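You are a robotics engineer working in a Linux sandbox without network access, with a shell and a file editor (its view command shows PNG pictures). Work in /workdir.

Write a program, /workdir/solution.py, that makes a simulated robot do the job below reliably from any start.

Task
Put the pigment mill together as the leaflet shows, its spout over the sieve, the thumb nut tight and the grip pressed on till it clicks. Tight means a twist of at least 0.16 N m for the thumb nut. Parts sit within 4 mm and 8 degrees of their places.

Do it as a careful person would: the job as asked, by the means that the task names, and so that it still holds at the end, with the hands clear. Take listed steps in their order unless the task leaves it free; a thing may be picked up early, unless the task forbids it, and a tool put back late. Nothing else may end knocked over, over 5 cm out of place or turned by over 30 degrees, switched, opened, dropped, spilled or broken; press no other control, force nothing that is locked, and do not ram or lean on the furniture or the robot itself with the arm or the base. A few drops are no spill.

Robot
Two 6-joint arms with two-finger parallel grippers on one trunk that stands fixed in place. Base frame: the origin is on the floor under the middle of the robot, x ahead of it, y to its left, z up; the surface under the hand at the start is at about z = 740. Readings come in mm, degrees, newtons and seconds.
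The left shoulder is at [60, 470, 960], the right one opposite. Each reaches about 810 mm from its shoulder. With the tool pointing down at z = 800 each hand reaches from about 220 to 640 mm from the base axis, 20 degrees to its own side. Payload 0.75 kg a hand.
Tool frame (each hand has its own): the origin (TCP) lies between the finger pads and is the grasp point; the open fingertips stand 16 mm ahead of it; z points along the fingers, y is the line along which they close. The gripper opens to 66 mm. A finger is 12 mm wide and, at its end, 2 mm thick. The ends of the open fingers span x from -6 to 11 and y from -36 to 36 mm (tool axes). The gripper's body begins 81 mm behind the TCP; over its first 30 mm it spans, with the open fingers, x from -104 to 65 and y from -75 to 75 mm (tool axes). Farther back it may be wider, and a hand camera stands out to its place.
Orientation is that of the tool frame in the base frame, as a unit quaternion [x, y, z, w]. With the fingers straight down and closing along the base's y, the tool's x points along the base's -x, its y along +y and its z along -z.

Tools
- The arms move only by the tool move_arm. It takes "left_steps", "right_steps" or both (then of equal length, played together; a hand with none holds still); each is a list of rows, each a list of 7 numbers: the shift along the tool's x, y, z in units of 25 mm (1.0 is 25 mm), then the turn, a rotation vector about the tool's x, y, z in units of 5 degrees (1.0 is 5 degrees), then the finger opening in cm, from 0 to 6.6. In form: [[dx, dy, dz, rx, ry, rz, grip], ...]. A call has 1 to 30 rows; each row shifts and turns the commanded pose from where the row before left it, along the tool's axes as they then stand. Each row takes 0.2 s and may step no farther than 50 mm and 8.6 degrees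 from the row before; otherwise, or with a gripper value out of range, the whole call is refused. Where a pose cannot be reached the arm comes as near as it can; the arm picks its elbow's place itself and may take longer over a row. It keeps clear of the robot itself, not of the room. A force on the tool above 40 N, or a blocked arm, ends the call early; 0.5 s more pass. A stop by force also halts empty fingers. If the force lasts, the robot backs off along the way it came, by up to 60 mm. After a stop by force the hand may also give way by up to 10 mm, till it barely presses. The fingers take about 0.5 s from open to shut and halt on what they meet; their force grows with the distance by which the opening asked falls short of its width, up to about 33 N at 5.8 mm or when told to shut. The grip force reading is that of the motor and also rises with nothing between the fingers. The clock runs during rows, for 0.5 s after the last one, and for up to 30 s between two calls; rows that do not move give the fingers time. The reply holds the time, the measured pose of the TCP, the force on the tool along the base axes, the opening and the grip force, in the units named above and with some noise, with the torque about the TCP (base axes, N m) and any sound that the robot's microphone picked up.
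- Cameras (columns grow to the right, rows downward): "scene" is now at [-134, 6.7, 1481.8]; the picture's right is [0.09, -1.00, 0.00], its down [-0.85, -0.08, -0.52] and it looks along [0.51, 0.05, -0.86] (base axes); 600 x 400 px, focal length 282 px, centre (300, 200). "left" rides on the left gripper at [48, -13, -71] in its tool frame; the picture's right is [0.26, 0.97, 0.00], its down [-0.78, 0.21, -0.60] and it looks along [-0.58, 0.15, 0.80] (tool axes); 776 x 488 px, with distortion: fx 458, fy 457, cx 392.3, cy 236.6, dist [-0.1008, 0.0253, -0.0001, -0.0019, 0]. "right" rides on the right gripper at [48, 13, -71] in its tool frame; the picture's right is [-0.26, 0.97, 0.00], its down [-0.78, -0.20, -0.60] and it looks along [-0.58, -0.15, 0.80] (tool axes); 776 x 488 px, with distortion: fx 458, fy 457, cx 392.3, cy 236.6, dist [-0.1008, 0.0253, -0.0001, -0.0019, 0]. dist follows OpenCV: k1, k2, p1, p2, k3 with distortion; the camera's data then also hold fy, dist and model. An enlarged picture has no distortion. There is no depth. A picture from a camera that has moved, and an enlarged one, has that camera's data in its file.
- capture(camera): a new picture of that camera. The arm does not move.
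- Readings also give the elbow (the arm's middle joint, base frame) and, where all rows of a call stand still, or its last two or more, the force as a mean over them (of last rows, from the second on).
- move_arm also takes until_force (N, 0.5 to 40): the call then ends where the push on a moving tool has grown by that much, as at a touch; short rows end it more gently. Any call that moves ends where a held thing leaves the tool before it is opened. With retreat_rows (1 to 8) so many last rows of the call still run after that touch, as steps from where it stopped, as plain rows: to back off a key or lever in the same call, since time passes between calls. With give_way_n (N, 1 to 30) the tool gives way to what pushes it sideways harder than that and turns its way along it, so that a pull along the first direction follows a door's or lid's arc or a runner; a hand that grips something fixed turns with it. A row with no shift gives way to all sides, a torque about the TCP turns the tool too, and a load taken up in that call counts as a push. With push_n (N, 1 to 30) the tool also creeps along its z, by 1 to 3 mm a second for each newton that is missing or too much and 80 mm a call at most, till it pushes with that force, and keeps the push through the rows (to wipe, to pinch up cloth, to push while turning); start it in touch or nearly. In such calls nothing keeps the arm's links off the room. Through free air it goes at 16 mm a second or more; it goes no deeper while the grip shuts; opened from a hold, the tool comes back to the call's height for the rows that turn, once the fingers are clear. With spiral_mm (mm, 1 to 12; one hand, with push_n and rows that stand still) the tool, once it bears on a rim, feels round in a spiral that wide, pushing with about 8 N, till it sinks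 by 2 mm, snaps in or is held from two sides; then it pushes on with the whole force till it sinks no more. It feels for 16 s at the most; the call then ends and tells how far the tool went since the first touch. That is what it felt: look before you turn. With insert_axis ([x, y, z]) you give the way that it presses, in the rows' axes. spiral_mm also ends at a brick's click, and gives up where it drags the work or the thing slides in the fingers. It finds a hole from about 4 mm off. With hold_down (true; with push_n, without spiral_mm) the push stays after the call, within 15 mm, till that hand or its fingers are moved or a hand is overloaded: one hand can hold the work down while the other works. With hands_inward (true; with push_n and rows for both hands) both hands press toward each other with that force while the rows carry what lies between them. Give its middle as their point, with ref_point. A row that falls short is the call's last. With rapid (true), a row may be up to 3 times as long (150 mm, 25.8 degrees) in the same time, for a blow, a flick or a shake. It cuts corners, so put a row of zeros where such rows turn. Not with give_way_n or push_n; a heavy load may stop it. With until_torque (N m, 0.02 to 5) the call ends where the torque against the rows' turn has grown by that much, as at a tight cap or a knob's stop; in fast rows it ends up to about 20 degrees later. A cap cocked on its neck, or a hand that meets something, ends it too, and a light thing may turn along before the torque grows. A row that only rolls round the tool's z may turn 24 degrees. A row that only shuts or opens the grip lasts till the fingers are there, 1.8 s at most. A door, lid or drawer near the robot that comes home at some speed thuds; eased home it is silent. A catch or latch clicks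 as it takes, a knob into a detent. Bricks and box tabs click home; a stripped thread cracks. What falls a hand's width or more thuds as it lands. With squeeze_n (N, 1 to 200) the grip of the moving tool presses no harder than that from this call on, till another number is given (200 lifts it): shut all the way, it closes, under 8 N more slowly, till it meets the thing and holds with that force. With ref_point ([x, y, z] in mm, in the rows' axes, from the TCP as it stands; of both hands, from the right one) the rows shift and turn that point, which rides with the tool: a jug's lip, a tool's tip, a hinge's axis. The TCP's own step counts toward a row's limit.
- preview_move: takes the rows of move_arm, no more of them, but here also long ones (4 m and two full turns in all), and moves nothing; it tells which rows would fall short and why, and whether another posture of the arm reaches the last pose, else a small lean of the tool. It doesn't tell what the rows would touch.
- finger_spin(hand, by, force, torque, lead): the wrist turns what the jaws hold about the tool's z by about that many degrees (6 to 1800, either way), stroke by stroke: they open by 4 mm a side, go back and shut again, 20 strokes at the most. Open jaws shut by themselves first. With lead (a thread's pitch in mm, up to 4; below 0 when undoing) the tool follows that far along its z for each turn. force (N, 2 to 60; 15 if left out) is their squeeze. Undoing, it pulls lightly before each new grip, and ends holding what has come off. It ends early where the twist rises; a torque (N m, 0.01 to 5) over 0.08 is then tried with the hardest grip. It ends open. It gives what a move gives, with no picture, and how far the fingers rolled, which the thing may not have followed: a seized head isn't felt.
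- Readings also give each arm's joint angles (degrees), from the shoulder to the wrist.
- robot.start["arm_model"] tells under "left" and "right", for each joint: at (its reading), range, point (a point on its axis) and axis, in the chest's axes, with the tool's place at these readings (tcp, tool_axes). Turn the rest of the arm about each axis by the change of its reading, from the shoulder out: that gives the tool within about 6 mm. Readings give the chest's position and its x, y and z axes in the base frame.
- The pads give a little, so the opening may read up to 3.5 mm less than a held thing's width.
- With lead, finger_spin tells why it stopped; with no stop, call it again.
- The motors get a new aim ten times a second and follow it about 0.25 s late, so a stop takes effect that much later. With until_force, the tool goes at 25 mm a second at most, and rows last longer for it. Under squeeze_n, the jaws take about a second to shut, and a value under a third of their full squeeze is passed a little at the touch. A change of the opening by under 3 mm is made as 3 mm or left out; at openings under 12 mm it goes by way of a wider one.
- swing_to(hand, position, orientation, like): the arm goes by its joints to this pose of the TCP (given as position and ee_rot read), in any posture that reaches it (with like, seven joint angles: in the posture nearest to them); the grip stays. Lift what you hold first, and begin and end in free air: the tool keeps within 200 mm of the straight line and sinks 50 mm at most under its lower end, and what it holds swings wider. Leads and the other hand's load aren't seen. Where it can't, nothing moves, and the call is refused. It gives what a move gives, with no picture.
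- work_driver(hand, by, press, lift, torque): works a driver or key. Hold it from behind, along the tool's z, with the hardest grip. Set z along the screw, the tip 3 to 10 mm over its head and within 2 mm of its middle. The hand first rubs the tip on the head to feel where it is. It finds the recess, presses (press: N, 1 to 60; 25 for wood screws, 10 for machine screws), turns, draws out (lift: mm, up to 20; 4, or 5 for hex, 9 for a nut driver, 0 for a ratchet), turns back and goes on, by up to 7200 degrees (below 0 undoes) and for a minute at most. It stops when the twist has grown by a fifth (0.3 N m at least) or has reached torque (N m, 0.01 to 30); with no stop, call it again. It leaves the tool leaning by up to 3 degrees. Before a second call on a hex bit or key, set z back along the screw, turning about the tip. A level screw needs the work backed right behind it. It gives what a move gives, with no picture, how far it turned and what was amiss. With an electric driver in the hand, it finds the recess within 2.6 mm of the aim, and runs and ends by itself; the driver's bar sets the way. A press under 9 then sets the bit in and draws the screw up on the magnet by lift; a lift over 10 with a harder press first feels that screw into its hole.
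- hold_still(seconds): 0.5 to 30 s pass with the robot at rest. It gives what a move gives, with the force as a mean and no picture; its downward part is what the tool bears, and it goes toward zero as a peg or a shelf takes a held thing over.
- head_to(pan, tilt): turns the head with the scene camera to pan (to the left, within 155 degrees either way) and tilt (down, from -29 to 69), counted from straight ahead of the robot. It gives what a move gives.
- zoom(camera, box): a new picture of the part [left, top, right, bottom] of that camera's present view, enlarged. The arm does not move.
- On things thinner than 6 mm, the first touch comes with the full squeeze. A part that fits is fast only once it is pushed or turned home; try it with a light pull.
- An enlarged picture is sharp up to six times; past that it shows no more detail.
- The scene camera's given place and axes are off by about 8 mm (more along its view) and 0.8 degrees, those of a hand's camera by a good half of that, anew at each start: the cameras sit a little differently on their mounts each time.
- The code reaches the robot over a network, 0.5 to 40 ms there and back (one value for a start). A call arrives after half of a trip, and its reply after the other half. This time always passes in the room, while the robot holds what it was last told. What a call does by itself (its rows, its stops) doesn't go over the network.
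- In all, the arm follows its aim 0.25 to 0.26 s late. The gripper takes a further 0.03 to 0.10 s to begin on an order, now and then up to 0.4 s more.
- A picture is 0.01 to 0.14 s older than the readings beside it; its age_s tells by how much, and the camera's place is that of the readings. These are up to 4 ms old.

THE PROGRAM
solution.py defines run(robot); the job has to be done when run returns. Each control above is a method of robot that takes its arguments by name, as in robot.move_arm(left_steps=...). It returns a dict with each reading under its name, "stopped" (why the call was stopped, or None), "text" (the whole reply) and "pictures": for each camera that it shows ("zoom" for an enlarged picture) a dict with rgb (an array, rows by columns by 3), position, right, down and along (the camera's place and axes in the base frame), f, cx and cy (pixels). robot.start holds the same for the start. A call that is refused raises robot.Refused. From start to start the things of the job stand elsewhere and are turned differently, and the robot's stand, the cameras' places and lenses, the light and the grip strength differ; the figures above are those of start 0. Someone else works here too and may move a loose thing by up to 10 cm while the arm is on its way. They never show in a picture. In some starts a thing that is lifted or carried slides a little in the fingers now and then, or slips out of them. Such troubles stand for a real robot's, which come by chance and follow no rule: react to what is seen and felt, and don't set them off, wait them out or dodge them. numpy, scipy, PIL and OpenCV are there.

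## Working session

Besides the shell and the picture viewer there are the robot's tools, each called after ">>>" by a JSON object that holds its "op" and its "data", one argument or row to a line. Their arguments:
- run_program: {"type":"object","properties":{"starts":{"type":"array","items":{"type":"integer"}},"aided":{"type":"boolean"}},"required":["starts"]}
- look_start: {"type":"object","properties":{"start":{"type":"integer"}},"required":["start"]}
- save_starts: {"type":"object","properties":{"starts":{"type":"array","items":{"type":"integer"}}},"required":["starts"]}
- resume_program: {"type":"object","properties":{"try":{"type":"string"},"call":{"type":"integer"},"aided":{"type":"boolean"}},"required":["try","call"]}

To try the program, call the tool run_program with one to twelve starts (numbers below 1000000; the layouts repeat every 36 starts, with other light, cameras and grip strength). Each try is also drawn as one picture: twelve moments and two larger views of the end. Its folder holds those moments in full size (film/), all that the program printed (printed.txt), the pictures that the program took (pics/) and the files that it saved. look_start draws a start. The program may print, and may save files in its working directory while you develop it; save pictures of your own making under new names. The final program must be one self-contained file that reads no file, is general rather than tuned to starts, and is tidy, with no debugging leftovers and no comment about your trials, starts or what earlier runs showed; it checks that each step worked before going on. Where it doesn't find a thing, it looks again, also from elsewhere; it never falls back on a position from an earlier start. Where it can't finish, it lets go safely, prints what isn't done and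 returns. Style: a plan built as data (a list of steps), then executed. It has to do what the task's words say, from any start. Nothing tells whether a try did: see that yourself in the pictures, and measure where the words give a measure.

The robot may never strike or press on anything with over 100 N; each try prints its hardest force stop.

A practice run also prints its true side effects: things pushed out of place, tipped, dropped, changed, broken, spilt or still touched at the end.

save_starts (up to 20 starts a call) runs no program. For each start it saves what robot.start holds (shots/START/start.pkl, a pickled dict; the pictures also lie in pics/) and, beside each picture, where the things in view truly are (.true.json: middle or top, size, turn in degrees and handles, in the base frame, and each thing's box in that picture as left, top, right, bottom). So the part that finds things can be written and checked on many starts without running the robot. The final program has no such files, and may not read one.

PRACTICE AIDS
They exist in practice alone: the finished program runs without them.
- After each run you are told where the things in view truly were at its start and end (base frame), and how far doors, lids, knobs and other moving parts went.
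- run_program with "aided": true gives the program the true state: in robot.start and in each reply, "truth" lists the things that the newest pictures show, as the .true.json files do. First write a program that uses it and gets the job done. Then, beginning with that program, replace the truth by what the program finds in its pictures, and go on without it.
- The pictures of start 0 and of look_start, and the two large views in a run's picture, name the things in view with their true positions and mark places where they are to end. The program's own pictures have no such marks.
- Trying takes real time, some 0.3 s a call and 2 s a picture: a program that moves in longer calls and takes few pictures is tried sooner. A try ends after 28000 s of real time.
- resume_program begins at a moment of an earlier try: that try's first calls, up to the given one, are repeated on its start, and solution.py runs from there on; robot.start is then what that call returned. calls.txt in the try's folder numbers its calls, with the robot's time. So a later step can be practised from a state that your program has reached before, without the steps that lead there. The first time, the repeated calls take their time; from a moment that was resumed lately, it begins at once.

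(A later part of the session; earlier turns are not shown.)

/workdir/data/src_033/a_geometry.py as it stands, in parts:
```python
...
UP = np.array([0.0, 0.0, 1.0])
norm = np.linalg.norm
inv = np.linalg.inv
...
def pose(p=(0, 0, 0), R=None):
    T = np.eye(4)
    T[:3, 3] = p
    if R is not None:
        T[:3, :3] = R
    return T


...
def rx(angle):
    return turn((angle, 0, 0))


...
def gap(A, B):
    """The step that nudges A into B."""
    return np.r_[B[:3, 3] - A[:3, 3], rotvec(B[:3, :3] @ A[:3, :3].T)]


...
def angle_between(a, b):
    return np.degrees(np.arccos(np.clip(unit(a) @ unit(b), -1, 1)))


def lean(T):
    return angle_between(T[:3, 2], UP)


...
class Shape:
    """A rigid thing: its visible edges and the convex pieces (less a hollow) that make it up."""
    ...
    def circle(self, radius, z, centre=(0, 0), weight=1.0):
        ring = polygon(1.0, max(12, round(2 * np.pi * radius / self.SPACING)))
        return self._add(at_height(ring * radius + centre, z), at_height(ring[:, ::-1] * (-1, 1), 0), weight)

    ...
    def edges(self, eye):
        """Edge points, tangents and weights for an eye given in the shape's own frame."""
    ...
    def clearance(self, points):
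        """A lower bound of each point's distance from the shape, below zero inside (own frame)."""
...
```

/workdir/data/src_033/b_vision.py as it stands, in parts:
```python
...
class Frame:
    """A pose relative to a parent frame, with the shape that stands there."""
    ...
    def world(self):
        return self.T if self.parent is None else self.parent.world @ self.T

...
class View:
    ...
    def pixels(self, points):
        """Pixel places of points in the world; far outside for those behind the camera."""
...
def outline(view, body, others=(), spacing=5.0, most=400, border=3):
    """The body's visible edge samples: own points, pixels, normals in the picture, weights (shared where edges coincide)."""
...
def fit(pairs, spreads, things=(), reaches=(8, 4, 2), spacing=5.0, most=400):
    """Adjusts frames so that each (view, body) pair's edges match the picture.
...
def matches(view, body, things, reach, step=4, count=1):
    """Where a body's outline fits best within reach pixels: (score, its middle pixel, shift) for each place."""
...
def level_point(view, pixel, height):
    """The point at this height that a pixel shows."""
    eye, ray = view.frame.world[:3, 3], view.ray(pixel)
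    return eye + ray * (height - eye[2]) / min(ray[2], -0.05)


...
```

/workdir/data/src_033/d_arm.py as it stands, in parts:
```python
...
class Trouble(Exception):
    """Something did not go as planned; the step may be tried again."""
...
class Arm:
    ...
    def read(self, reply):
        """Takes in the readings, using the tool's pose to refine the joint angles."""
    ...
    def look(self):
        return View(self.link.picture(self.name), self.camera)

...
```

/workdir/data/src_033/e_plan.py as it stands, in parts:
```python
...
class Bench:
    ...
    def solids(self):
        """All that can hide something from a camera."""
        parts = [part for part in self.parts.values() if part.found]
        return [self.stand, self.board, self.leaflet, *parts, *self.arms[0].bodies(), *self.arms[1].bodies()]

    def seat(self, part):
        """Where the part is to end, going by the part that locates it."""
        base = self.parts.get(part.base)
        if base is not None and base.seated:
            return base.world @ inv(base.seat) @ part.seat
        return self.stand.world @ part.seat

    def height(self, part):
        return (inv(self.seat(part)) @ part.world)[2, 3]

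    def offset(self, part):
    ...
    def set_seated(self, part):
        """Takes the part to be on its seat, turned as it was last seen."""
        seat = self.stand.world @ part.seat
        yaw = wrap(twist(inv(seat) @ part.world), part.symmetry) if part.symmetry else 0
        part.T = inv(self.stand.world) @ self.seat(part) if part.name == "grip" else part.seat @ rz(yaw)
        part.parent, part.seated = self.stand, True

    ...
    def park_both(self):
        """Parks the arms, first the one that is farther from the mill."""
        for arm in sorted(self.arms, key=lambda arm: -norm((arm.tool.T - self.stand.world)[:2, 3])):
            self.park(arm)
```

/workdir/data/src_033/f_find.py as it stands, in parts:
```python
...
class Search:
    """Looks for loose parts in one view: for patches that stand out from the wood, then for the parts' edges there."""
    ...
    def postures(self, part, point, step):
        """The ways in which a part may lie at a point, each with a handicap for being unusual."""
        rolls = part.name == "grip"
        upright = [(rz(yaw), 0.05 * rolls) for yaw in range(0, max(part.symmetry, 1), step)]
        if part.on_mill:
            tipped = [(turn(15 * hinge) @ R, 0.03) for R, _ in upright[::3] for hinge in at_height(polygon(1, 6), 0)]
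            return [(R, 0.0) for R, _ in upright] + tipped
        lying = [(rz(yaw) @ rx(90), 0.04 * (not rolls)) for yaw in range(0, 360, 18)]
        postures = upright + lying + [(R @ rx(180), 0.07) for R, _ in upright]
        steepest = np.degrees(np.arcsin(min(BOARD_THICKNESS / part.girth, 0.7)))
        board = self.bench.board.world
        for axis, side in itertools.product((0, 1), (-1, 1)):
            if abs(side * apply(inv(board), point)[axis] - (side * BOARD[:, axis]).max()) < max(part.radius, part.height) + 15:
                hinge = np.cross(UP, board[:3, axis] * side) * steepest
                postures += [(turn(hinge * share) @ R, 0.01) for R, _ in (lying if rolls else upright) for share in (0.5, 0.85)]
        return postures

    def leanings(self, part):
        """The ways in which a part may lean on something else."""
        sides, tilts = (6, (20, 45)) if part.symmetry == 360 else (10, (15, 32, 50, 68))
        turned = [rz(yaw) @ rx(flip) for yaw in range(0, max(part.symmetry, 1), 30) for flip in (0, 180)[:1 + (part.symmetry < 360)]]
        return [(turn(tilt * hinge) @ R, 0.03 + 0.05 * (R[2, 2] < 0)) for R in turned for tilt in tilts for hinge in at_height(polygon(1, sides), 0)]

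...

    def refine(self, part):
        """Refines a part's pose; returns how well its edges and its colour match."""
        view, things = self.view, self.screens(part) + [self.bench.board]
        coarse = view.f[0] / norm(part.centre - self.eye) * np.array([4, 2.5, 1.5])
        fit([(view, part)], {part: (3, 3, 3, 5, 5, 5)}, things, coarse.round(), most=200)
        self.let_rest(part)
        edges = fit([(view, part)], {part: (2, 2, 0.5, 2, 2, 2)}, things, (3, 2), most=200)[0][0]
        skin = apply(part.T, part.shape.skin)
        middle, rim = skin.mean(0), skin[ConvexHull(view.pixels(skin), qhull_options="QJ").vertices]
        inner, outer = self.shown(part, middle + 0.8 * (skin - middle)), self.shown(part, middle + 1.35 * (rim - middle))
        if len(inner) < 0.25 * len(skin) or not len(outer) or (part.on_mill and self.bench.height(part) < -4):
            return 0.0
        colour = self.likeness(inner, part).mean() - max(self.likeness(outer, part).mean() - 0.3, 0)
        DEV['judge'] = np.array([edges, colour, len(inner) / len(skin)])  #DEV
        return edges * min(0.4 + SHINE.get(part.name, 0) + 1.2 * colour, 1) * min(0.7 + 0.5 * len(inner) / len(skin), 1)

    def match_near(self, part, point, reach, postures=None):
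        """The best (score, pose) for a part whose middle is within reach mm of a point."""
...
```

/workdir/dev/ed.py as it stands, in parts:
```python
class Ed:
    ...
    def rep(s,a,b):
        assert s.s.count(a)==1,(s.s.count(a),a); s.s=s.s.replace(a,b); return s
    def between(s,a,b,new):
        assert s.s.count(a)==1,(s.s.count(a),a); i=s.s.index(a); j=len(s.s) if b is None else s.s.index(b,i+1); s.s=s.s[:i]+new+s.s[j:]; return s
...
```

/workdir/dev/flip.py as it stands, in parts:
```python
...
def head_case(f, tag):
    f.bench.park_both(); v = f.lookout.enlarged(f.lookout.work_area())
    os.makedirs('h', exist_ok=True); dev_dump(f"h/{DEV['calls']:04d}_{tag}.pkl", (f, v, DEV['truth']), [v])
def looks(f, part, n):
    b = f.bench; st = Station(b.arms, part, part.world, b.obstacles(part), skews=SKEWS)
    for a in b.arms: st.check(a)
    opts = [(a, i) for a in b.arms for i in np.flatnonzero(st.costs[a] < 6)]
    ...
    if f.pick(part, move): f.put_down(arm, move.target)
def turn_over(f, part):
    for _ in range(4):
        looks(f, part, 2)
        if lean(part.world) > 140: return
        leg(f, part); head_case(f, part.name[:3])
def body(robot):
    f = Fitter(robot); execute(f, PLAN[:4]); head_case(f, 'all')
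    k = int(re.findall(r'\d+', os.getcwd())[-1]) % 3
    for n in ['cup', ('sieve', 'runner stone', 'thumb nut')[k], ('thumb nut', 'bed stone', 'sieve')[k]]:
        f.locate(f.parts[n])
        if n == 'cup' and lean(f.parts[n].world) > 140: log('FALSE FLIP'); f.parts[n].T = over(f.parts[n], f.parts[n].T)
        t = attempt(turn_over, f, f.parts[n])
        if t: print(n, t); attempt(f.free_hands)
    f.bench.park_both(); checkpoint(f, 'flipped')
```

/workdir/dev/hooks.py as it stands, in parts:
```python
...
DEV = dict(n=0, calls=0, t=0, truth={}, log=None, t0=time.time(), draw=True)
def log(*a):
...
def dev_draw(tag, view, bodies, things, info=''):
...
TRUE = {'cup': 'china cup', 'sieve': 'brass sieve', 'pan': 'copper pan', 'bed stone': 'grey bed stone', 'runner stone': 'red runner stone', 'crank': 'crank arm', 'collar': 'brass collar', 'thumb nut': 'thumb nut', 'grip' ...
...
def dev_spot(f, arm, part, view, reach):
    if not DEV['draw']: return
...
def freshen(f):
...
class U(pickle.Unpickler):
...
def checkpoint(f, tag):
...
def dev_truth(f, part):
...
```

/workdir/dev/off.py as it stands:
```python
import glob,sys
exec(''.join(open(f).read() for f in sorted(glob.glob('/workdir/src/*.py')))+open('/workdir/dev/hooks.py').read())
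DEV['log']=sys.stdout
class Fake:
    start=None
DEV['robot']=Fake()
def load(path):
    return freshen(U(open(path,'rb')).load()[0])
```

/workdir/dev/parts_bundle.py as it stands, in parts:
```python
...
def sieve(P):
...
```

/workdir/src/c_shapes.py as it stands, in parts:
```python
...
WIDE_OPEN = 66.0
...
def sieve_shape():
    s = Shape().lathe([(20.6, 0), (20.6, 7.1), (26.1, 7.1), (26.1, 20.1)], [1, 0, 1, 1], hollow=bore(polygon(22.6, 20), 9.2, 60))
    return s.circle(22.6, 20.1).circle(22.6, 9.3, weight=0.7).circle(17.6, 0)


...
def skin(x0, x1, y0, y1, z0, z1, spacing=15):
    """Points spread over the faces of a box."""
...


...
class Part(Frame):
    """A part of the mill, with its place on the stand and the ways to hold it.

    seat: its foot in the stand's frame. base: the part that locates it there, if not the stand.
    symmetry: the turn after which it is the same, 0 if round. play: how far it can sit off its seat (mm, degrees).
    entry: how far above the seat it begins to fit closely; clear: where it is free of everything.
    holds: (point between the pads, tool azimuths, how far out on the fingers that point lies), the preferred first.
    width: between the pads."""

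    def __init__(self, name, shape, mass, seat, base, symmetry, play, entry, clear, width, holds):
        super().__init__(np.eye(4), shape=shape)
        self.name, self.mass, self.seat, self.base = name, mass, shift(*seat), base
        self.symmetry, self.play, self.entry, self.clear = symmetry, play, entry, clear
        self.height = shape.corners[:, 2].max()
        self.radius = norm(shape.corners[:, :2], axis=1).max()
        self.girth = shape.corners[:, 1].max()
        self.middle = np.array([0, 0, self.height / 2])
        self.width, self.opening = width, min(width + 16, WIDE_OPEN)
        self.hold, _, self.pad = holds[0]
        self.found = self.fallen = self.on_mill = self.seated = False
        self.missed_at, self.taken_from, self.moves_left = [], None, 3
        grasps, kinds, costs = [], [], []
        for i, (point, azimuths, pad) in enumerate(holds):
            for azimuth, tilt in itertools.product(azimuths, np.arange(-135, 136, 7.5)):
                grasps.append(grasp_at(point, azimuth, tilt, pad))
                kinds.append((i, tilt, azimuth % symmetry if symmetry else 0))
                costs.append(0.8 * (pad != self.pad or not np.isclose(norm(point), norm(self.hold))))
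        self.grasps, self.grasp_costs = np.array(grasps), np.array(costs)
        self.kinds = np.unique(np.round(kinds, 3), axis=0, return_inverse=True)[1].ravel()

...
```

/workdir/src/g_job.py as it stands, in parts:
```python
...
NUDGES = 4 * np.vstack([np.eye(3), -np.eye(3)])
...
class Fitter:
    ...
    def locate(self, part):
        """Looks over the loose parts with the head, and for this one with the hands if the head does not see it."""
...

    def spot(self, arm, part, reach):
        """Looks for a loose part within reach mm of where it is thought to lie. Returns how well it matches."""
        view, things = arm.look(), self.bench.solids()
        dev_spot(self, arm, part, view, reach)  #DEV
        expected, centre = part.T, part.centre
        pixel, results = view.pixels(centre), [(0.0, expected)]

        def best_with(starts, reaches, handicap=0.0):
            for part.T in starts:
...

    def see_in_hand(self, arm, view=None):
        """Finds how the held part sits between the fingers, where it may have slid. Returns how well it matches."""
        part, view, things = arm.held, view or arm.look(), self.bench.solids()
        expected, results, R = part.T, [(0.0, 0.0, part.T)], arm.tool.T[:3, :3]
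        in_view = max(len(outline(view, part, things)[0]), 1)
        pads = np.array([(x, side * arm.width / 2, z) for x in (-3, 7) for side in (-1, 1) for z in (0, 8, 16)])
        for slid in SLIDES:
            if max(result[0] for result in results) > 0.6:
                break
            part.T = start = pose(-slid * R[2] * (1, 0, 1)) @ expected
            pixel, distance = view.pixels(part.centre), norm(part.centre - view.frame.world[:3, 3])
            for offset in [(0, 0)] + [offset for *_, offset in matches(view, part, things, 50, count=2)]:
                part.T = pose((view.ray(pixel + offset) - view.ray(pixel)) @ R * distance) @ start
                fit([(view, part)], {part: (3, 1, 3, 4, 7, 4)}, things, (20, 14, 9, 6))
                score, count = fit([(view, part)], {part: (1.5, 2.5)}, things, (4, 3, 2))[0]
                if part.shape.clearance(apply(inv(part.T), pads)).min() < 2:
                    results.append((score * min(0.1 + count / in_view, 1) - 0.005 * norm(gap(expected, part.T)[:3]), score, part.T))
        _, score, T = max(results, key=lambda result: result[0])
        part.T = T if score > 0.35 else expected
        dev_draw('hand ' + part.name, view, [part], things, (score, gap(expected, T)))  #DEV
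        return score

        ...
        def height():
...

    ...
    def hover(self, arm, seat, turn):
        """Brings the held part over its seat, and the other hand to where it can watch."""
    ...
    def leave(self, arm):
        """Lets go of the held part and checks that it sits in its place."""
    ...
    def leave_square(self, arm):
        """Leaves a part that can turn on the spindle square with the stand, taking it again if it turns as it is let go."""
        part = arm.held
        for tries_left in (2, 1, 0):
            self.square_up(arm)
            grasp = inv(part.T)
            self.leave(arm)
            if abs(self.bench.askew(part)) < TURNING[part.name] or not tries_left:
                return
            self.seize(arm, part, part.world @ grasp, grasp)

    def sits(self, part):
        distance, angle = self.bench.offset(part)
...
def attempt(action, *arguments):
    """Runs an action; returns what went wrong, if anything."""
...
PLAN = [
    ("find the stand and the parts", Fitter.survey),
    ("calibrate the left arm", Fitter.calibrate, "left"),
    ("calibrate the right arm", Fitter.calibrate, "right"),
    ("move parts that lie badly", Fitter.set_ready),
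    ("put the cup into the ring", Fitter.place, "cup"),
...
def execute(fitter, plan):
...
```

```bash
cd /workdir && python3 - <<'E'
import sys; sys.path.insert(0,'dev')
from ed import Ed
with Ed('src/c_shapes.py') as e:
    e.rep("        self.width, self.opening = width, min(width + 16, WIDE_OPEN)\n","        self.reversible = name == \"collar\"\n        self.width, self.opening = width, min(width + 16, WIDE_OPEN)\n")
with Ed('src/f_find.py') as e:
    e.rep("        postures = upright + lying + [(R @ rx(180), 0.07) for R, _ in upright]\n",
          "        postures = upright + lying + [(R @ rx(180), 0.05 if part.fallen else 0.15) for R, _ in upright if not part.reversible]\n")
    e.rep("for flip in (0, 180)[:1 + (part.symmetry < 360)]]","for flip in (0, 180)[:1 + (part.symmetry < 360 and not part.reversible)]]")
    e.rep("        if len(inner) < 0.25 * len(skin) or not len(outer) or (part.on_mill and self.bench.height(part) < -4):\n",
          "        if len(inner) < 0.25 * len(skin) or not len(outer) or self.sunk(part, skin):\n")
    e.rep("    def refine(self, part):\n",
'''    def sunk(self, part, skin):
        """Whether the part would have to lie inside something else to be there."""
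        if part.on_mill:
            return self.bench.height(part) < -4
        return clearance(skin[None], np.zeros(len(skin)), [self.bench.leaflet, self.bench.stand])[0] < -6

    def refine(self, part):
''')
with Ed('src/g_job.py') as e:
    e.between("    def spot(self, arm, part, reach):","    def see_in_hand(",
'''    def best_fit(self, view, part, starts, reaches):
        """The best (score, count of edge samples, pose) for a loose part, fitted from each of these poses."""
        things, results = self.bench.solids(), [(0.0, 0, part.T)]
        for part.T in starts:
            fit([(view, part)], {part: (4, 4, 4 if part.on_mill else 1.5, 4, 4, 4)}, things, reaches)
            results.append((*fit([(view, part)], {part: (2, 2, 1, 2, 2, 2)}, things, (4, 3, 2))[0], part.T))
        best = max(results, key=lambda result: result[0])
        part.T = best[2]
        return best

    def tell_way_up(self, view, part):
        """Takes a part to lie the other way round if that explains clearly more edges. Returns how well it matches."""
        score, count, T = self.best_fit(view, part, [part.T], (6,))
        if part.symmetry == 360 or part.reversible:
            return score
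        over = T @ pose(part.middle) @ rx(180) @ pose(-part.middle)
        other, other_count, _ = self.best_fit(view, part, [over] + [pose(step) @ over for step in NUDGES], (12, 8, 6))
        gain = ((other - 0.3) * other_count - (score - 0.3) * count) / max(count, other_count, 1)
        log('way up', part.name, round(score, 2), round(other, 2), round(gain, 2))  #DEV
        if other > 0.5 and gain > (0.12 if lean(T) < 45 and not part.fallen else 0.09):
            return other
        part.T = T
        return score

    def spot(self, arm, part, reach):
        """Looks for a loose part within reach mm of where it is thought to lie. Returns how well it matches."""
        view, things = arm.look(), self.bench.solids()
        dev_spot(self, arm, part, view, reach)  #DEV
        expected, centre = part.T, part.centre
        pixel, results = view.pixels(centre), []

        def best_with(starts, reaches):
            results.append(self.best_fit(view, part, starts, reaches))
            best, _, part.T = max(results, key=lambda result: result[0])
            return best

        found = matches(view, part, things, reach * view.f[0] / norm(centre - view.frame.world[:3, 3]), count=3)
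        score = best_with([pose(level_point(view, pixel + offset, centre[2]) - centre) @ expected for *_, offset in found], (16, 10, 6))
        if score < 0.5:
            score = best_with([Search(self.bench, view).match_near(part, centre, reach)[1]], (6,))
        if 0.35 < score < 0.7:
            score = best_with([pose(part.T[:3, 3] + step, expected[:3, :3]) for step in NUDGES], (12, 8, 6))
        if score > 0.3:
            score = self.tell_way_up(view, part)
        dev_draw('spot ' + part.name, view, [part], things, (score, gap(expected, part.T)))  #DEV
        log('  ', dev_truth(self, part))  #DEV
        if score < 0.48:
            part.T, part.found = expected, False
            part.missed_at.append(centre)
            raise Trouble(f"the {part.name} is not where it was")
        return score

''')
E
grep -n "def between" -A8 dev/ed.py; grep -n "def see_in_hand" src/g_job.py; sed -n '/    def leave(self/,/    def leave_square/p' src/g_job.py
python3 dev/fh.py cup sie thu | cut -c1-100
```

```text
5:    def between(s,a,b,new):
6-        assert s.s.count(a)==1,(s.s.count(a),a); i=s.s.index(a); j=len(s.s) if b is None else s.s.index(b,i+1); s.s=s.s[:i]+new+s.s[j:]; return s
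7-    def __enter__(s): return s
8-    def __exit__(s,t,*a):
9-        if t is None: open(s.p,'w').write(s.s)
170:    def see_in_hand(self, arm, view=None):
    def leave(self, arm):
        """Lets go of the held part and checks that it sits in its place."""
        part = arm.held
        self.release(arm)
        self.withdraw(arm)
        part.T = lifted(part.T, max(-self.bench.height(part), 0))
        part.found = self.measure(arm, part, rough=True) > 0.35
        log('SEATED', part.name, gap(part.nearest(self.bench.stand.world @ part.seat), part.world), dev_truth(self, part))  #DEV
        if not self.sits(part):
            raise Trouble(f"the {part.name} does not sit in its place")

    def leave_square(self, arm):
139/h/0162_cup 90 true 0.72 [0.72 0.84 1.  ] flipped 0.44 find 0.70 ok
139/h/0199_cup 180 true 0.67 [0.67 0.79 1.  ] flipped 0.51 find 0.65 ok
140/h/0251_sie 97 true 0.42 [0.42 0.65 1.  ] flipped 0.26 find 0.67 ok
140/h/0292_sie 180 true 0.78 [0.78 0.67 1.  ] flipped 0.53 find 0.77 ok
164/h/0164_cup 90 true 0.78 [0.78 0.77 1.  ] flipped 0.71 find 0.75 ok
164/h/0202_cup 180 true 0.75 [0.75 0.71 1.  ] flipped 0.53 find 0.72 ok
164/h/0262_thu 90 true 0.55 [0.55 0.58 1.  ] flipped 0.24 find 0.50 WRONG 3 166
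164/h/0302_thu 180 true 0.76 [0.76 0.84 1.  ] flipped 0.53 find 0.74 ok
164/h/0361_sie 90 true 0.81 [0.81 0.65 1.  ] flipped 0.30 find 0.78 ok
164/h/0397_sie 180 true 0.76 [0.76 0.71 1.  ] flipped 0.52 find 0.73 ok
166/h/0195_cup 90 true 0.46 [0.46 0.59 1.  ] flipped 0.42 find 0.63 WRONG 6 178
166/h/0233_cup 180 true 0.73 [0.73 0.73 1.  ] flipped 0.54 find 0.72 ok
33/h/0196_sie 97 true 0.61 [0.61 0.72 1.  ] flipped 0.34 find 0.57 ok
33/h/0229_sie 180 true 0.80 [0.8  0.71 1.  ] flipped 0.39 find 0.76 ok
33/h/0291_thu 90 true 0.50 [0.5  0.63 1.  ] flipped 0.26 find 0.48 WRONG 3 176
33/h/0328_thu 180 true 0.73 [0.73 0.84 1.  ] flipped 0.50 find 0.69 ok
69/h/0174_cup 90 true 0.65 [0.65 0.74 1.  ] flipped 0.67 find 0.65 WRONG 4 178
69/h/0209_cup 180 true 0.70 [0.7  0.71 1.  ] flipped 0.54 find 0.66 ok
69/h/0264_sie 97 true 0.50 [0.5  0.56 1.  ] flipped 0.42 find 0.68 WRONG 10 7
69/h/0298_sie 180 true 0.77 [0.77 0.71 1.  ] flipped 0.44 find 0.74 ok
69/h/0352_thu 90 true 0.53 [0.53 0.48 1.  ] flipped 0.41 find 0.57 ok
69/h/0388_thu 180 true 0.78 [0.78 0.85 1.  ] flipped 0.54 find 0.67 ok
```

```bash
cd /workdir && cat > dev/fsv.py <<'E'
exec(open('/workdir/dev/off.py').read())
DEV['log']=open('/dev/null','w'); DEV['draw']=False
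rs=np.arange(16.5,20,0.25); tot=np.zeros(len(rs))
for p in sorted(glob.glob('runs/034*/s/*sieve.pkl')):
    f,arm,part,view,reach,T=U(open(p,'rb')).load(); freshen(f); arm.look=lambda: view
    if T['brass sieve']['tilt']<140: continue
    try: f.spot(arm,part,25)
    except Trouble: continue
    tot+=[fit([(view,Frame(part.T,shape=Shape().circle(r,0)))],{},f.bench.solids()[-10:],(2,))[0][0] for r in rs]
print(np.c_[rs,tot].T)
E
python3 dev/fsv.py
```

```text
[[16.5  16.75 17.   17.25 17.5  17.75 18.   18.25 18.5  18.75 19.   19.25 19.5  19.75]
 [ 1.78  2.49  3.7   4.82  4.68  3.44  2.2   1.49  1.06  0.75  0.57  0.62  0.88  1.39]]
```

```bash
cd /workdir && python3 - <<'E'
import sys; sys.path.insert(0,'dev')
from ed import Ed
with Ed('src/c_shapes.py') as e:
    e.rep(".circle(17.6, 0)",".circle(17.35, 0, weight=0.7)")
with Ed('src/g_job.py') as e:
    e.rep("""        log('SEATED', part.name,""","""        if part.found and part.fallen and not self.bench.parts[part.name].symmetry:
            self.tell_way_up(arm.look(), part)
        log('SEATED', part.name,""".replace("self.bench.parts[part.name].symmetry","part.symmetry"))
E
cat > dev/fs2.py <<'E'
# spot from the true and from the flipped belief
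exec(open('/workdir/dev/off.py').read())
DEV['log']=open('/dev/null','w'); DEV['draw']=False
import collections
def over(part, T): return T @ pose(part.middle) @ rx(180) @ pose(-part.middle)
R=collections.defaultdict(str); t0=time.time(); n=0
for p in sorted(glob.glob('runs/034*/s/*.pkl')):
    if not any(a in p[-18:] for a in sys.argv[1:]): continue
    f,arm,part,view,reach,T=U(open(p,'rb')).load(); freshen(f); arm.look=lambda: view; T0=part.T; part.fallen=True; o=''
    for start in (T0,over(part,T0)):
        part.T=start; n+=1
        try: f.spot(arm,part,reach); o+='+' if angle_between(part.T[:3,2],T0[:3,2])<30 else 'X'
        except Trouble: o+='.'
    R[part.name,int(round(T[TRUE[part.name]]['tilt']/90)*90)]+=' '+o
for k,v in sorted(R.items()): print(k,v)
print((time.time()-t0)/n)
E
(python3 dev/fs2.py cup runner > /tmp/a.txt & python3 dev/fs2.py sieve nut grip bed > /tmp/b.txt; wait); cat /tmp/a.txt /tmp/b.txt
```

```text
('cup', 0)  ++ ++ ++ ++ ++ ++ ++ ++ ++ ++ ++ ++ ++ ++ ++ ++ .. .. .. ++ ++ +X XX
('cup', 90)  +X +X ++ ++ +X ++ ++ ++ +X +X ++ ++ ++ ++ ++ ++
('cup', 180)  ++ ++ ++ ++ ++ ++ ++ ++
('runner stone', 0)  ++ +X ++ ++ +X ++ ++ ++
('runner stone', 90)  +X +X +X +X
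('runner stone', 180)  ++ ++
1.1174314764679456
('bed stone', 0)  ++ ++ ++ ++
('grip', 90)  ++ ++ ++ ++ ++ ++
('sieve', 0)  ++ ++ ++ ++ ++ ++ ++ ++ ++ ++ ++ ++ ++ ++ ++ ++
('sieve', 90)  .+ ++ ++ ++ ++ ++ ++ ++ ++ .+ ++ ++ +. ++ ++ ++
('sieve', 180)  ++ ++ .. ++ +X ++ ++ ++
('thumb nut', 0)  ++ ++ ++ ++ ++ ++ ++ ++ +X ++ ++ ++ ++ ++ ++ ++
('thumb nut', 90)  ++ ++ ++ ++ ++ ++ ++ ++ ++ ++ ++ ++
('thumb nut', 180)  ++ ++ ++ ++ ++ ++
1.0988955398400624
```

```bash
cd /workdir && python3 - <<'E'
exec(open('/workdir/dev/off.py').read())
DEV['draw']=False; ims=[]
ps=[p for p in sorted(glob.glob('runs/034*/s/*cup.pkl'))]
ps=[p for p in ps if U(open(p,'rb')).load()[5]['china cup']['tilt']<45][-2:]
for p in ps:
    f,arm,part,view,reach,T=U(open(p,'rb')).load(); freshen(f); arm.look=lambda: view; T0=part.T; part.fallen=True; print(p,reach)
    f.spot(arm,part,reach); print(gap(T0,part.T))
    for X in (T0,part.T):
        im=np.ascontiguousarray(view.rgb).copy()
        for q in outline(view,Frame(X,shape=part.shape),f.bench.solids()[-10:],8)[1]: cv2.circle(im,tuple(np.round(q).astype(int).tolist()),1,(0,255,0),-1)
        ims.append(im[:300,150:650,::-1])
cv2.imwrite('/tmp/m.jpg',np.hstack(ims))
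E
```

```text
runs/034_start69/s/0147_cup.pkl 25
[0 0s 2] way up cup 0.61 0.6 -0.06
[0 0s 2] #1 spot cup 0.61 [-0.04 -0.31  1.98 -0.    0.3   0.01]
[0 0s 2]    
[-0.04 -0.31  1.98 -0.    0.3   0.01]
runs/034_start69/s/0149_cup.pkl 8
[0 0s 4] way up cup 0.53 0.47 0.0
[0 0s 4] #2 spot cup 0.53 [   1.55   -0.51   33.38 -179.72    0.18    1.02]
[0 0s 4]    
[   1.55   -0.51   33.38 -179.72    0.18    1.02]
```

View /tmp/m.jpg

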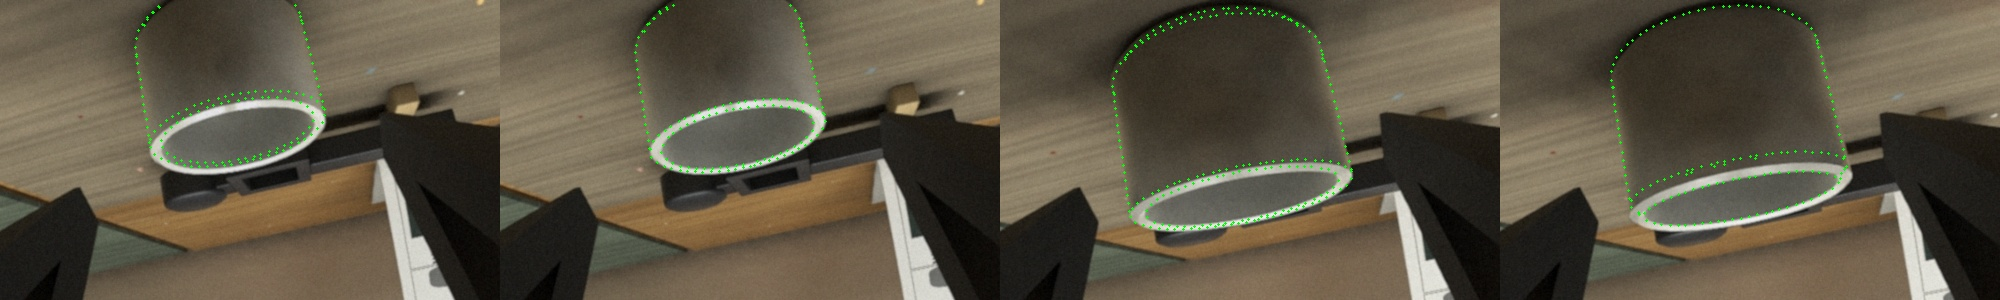

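```bash
cd /workdir && python3 - <<'E'
import sys; sys.path.insert(0,'dev')
from ed import Ed
with Ed('src/g_job.py') as e:
    e.between("    def tell_way_up(self","    def spot(self",
'''    def tell_way_up(self, view, part, believed):
        """Decides which way round a part lies, keeping to the belief unless the other way explains clearly more edges.

        Returns how well it matches."""
        steps = np.vstack([NUDGES, np.outer((0, -2, 2), UP), np.outer((-10, 10), part.T[:3, 2] * (1, 1, 0))])
        fits = [self.best_fit(view, part, [pose(step) @ T for step in steps], (8, 6))
                for T in (part.T, part.T @ pose(part.middle) @ rx(180) @ pose(-part.middle))]
        most = max(count for _, count, _ in fits) + 1
        liked = 0.05 * believed[:3, 2] + 0.015 * UP
        log('way up', part.name, np.array([((score - 0.3) * count / most, score, T[:3, 2] @ believed[:3, 2]) for score, count, T in fits]).ravel())  #DEV
        score, _, part.T = max(fits, key=lambda f: (f[0] - 0.3) * f[1] / most + f[2][:3, 2] @ liked)
        return score

''')
    e.rep("        if score > 0.3:\n            score = self.tell_way_up(view, part)\n",
          "        if part.two_faced and score > 0.3 and (score < 0.75 or part.fallen or lean(part.T) > 45):\n            score = self.tell_way_up(view, part, expected)\n")
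    e.rep("        if part.found and part.fallen and not part.symmetry:\n            self.tell_way_up(arm.look(), part)\n",
          "        if part.found and part.fallen and part.name == \"cup\":\n            self.tell_way_up(arm.look(), part, part.T)\n")
with Ed('src/c_shapes.py') as e:
    e.rep("        self.reversible = name == \"collar\"\n","        self.reversible = name == \"collar\"\n        self.two_faced = symmetry < 360 and not self.reversible\n")
    e.rep("    width: between the pads.\"\"\"","    width: between the pads. A reversible part is the same upside down; a two-faced one only looks much the same.\"\"\"")
with Ed('src/f_find.py') as e:
    e.rep("[:1 + (part.symmetry < 360 and not part.reversible)]","[:1 + part.two_faced]")
E
(python3 dev/fs2.py cup runner > /tmp/a.txt & python3 dev/fs2.py sieve nut grip bed > /tmp/b.txt; wait); cat /tmp/a.txt /tmp/b.txt
```

```text
('cup', 0)  ++ ++ ++ ++ ++ ++ ++ ++ ++ ++ ++ ++ ++ ++ ++ ++ .. .. .. ++ ++ +X .X
('cup', 90)  +X +X ++ ++ +X +X ++ ++ ++ +X ++ ++ ++ ++ ++ ++
('cup', 180)  +. ++ +. ++ ++ ++ +. ++
('runner stone', 0)  ++ +X ++ ++ +X ++ ++ ++
('runner stone', 90)  +X +X +X +X
('runner stone', 180)  ++ ++
1.4906869559991556
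('bed stone', 0)  ++ ++ ++ ++
('grip', 90)  ++ ++ ++ ++ ++ ++
('sieve', 0)  ++ ++ ++ ++ ++ ++ ++ ++ ++ ++ ++ ++ ++ ++ +X ++
('sieve', 90)  ++ ++ ++ ++ ++ ++ ++ ++ ++ .+ ++ ++ +. ++ ++ ++
('sieve', 180)  ++ ++ .. ++ +X ++ ++ ++
('thumb nut', 0)  ++ ++ ++ ++ ++ ++ ++ ++ ++ ++ ++ ++ ++ ++ ++ ++
('thumb nut', 90)  ++ ++ ++ ++ ++ ++ ++ ++ ++ ++ ++ +X
('thumb nut', 180)  ++ ++ ++ ++ ++ ++
1.457645697253091
```

```bash
cd /workdir && python3 - <<'E'
exec(open('/workdir/dev/off.py').read())
DEV['draw']=False
def over(part, T): return T @ pose(part.middle) @ rx(180) @ pose(-part.middle)
for p in sorted(glob.glob('runs/034*/s/*runner*.pkl')):
    f,arm,part,view,reach,T=U(open(p,'rb')).load(); freshen(f); arm.look=lambda: view; T0=part.T; part.fallen=True
    if not 45<lean(T0)<140: continue
    part.T=over(part,T0); f.spot(arm,part,reach); print(p[-24:],gap(T0,part.T),T0[:3,2],part.T[:3,2])
E
```

```text
[0 0s 5] way up runner stone [ 0.42  0.72  1.    0.47  0.95 -1.  ]
[0 0s 5] #1 spot runner stone 0.72 [ 5.66 11.   -0.77 -4.22 -2.57  4.68]
[0 0s 5]    
/s/0259_runner_stone.pkl [ -23.66   -5.92   -0.77    3.94   -6.46 -175.16] [-0.87 -0.5  -0.  ] [ 0.82  0.57 -0.  ]
[0 0s 6] way up runner stone [ 0.48  0.92  1.    0.54  0.84 -1.  ]
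[0 0s 6] #2 spot runner stone 0.92 [ 5.55 10.74 -0.02  0.08 -0.04  4.64]
[0 0s 6]    
/s/0261_runner_stone.pkl [ -23.76   -6.18   -0.02    0.06    0.12 -175.36] [-0.87 -0.5  -0.  ] [0.82 0.57 0.  ]
[0 0s 8] way up runner stone [ 0.36  0.66  1.    0.45  0.91 -1.  ]
[0 0s 8] #3 spot runner stone 0.66 [ 3.84 12.58  0.24 -3.54 -2.15  4.76]
[0 0s 8]    
/s/0264_runner_stone.pkl [ -25.48   -4.34    0.24    3.29   -5.42 -175.13] [-0.87 -0.5  -0.  ] [ 0.82  0.57 -0.  ]
[0 0s 10] way up runner stone [ 0.36  0.67  1.    0.46  0.91 -1.  ]
[0 0s 10] #4 spot runner stone 0.67 [ 8.64  5.57 -0.03  0.7   0.33  0.04]
[0 0s 10]    
/s/0266_runner_stone.pkl [ -19.18  -13.72    0.03    3.28   -5.01 -179.86] [-0.82 -0.57  0.  ] [0.82 0.57 0.  ]
```

```bash
cd /workdir && python3 - <<'E'
import sys; sys.path.insert(0,'dev')
from ed import Ed
with Ed('src/g_job.py') as e:
    e.rep("        if part.found and part.fallen and part.name == \"cup\":\n            self.tell_way_up(arm.look(), part, part.T)\n","")
    e.rep("""            raise Trouble(f"the {part.name} does not sit in its place")

""","""            raise Trouble(f"the {part.name} does not sit in its place")

    def check_way_up(self, arm, part):
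        \"\"\"Looks once more at a part that fits its seat either way up.\"\"\"
        measured = part.T
        self.tell_way_up(arm.look(), part, measured)
        if lean(part.T) > 90:
            raise Trouble(f"the {part.name} is upside down")
        part.T = measured

""")
    e.rep("""                self.leave(arm)
        self.bench.set_seated(part)

    # The thumb nut""","""                self.leave(arm)
            if name == "cup":
                self.check_way_up(arm, part)
        self.bench.set_seated(part)

    # The thumb nut""")
with Ed('src/e_plan.py') as e:
    e.rep("        return (inv(self.seat(part)) @ part.world)[2, 3]\n","        \"\"\"How far the part's lower end is above its seat.\"\"\"\n        return (inv(self.seat(part)) @ part.world)[2, 3] - part.height * (lean(part.world) > 135)\n")
with Ed('src/f_find.py') as e:
    e.rep("""        if part.on_mill:
            tipped =""","""        flipped = [(R @ rx(180), 0.05 if part.fallen else 0.15) for R, _ in upright if not part.reversible]
        if part.on_mill:
            tipped =""")
    e.rep("            return [(R, 0.0) for R, _ in upright] + tipped\n","            return [(R, 0.0) for R, _ in upright] + tipped + [(R, 0.1) for R, _ in flipped if part.two_faced]\n")
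    e.rep("        postures = upright + lying + [(R @ rx(180), 0.05 if part.fallen else 0.15) for R, _ in upright if not part.reversible]\n","        postures = upright + lying + flipped\n")
E
python3 - <<'E'
s=open('/workdir/dev/flip.py').read()
s=s[:s.index('def body')].replace("        looks(f, part, 2)\n","").replace("; head_case(f, part.name[:3])","").replace("def turn_over(f, part):","def turn_over(f, part, goal):").replace("> 140: return","> goal: return")
s+='''def body(robot):
    f = Fitter(robot); execute(f, PLAN[:4])
    k = int(re.findall(r'\\d+', os.getcwd())[-1]) % 4
    todo = [[('cup', 140), ('sieve', 140)], [('cup', 140), ('thumb nut', 45)], [('cup', 45), ('sieve', 45)], [('cup', 140), ('runner stone', 140), ('thumb nut', 140)]][k]
    for n, goal in todo:
        for _ in range(3):
            f.locate(f.parts[n]); t = attempt(turn_over, f, f.parts[n], goal)
            if not t: break
            attempt(f.free_hands)
    f.bench.park_both(); checkpoint(f, 'flipped'); log('TURNED', [(n, DEV['truth'][TRUE[n]]['tilt']) for n, _ in todo])
    cup = f.parts['cup']
    if k == 1:
        cup.T = over(cup, cup.T); cup.two_faced = False; locate, spot, hover = f.locate, f.spot, f.hover
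        def blind(arm, part, reach):
            part.T = over(part, part.T)
            try: return spot(arm, part, reach)
            finally: part.T = over(part, part.T)
        def seen(*a):
            del f.locate, f.spot, f.hover; cup.two_faced = True; hover(*a)
        f.locate, f.spot, f.hover = (lambda p: None), blind, seen
    for n, _ in todo[k == 1:]: f.parts[n].found, f.parts[n].fallen = False, True
    execute(f, PLAN[4:])
'''
open('/workdir/dev/flip2.py','w').write(s)
E
python3 dev/build.py flip2
```

```text
(no output)
```

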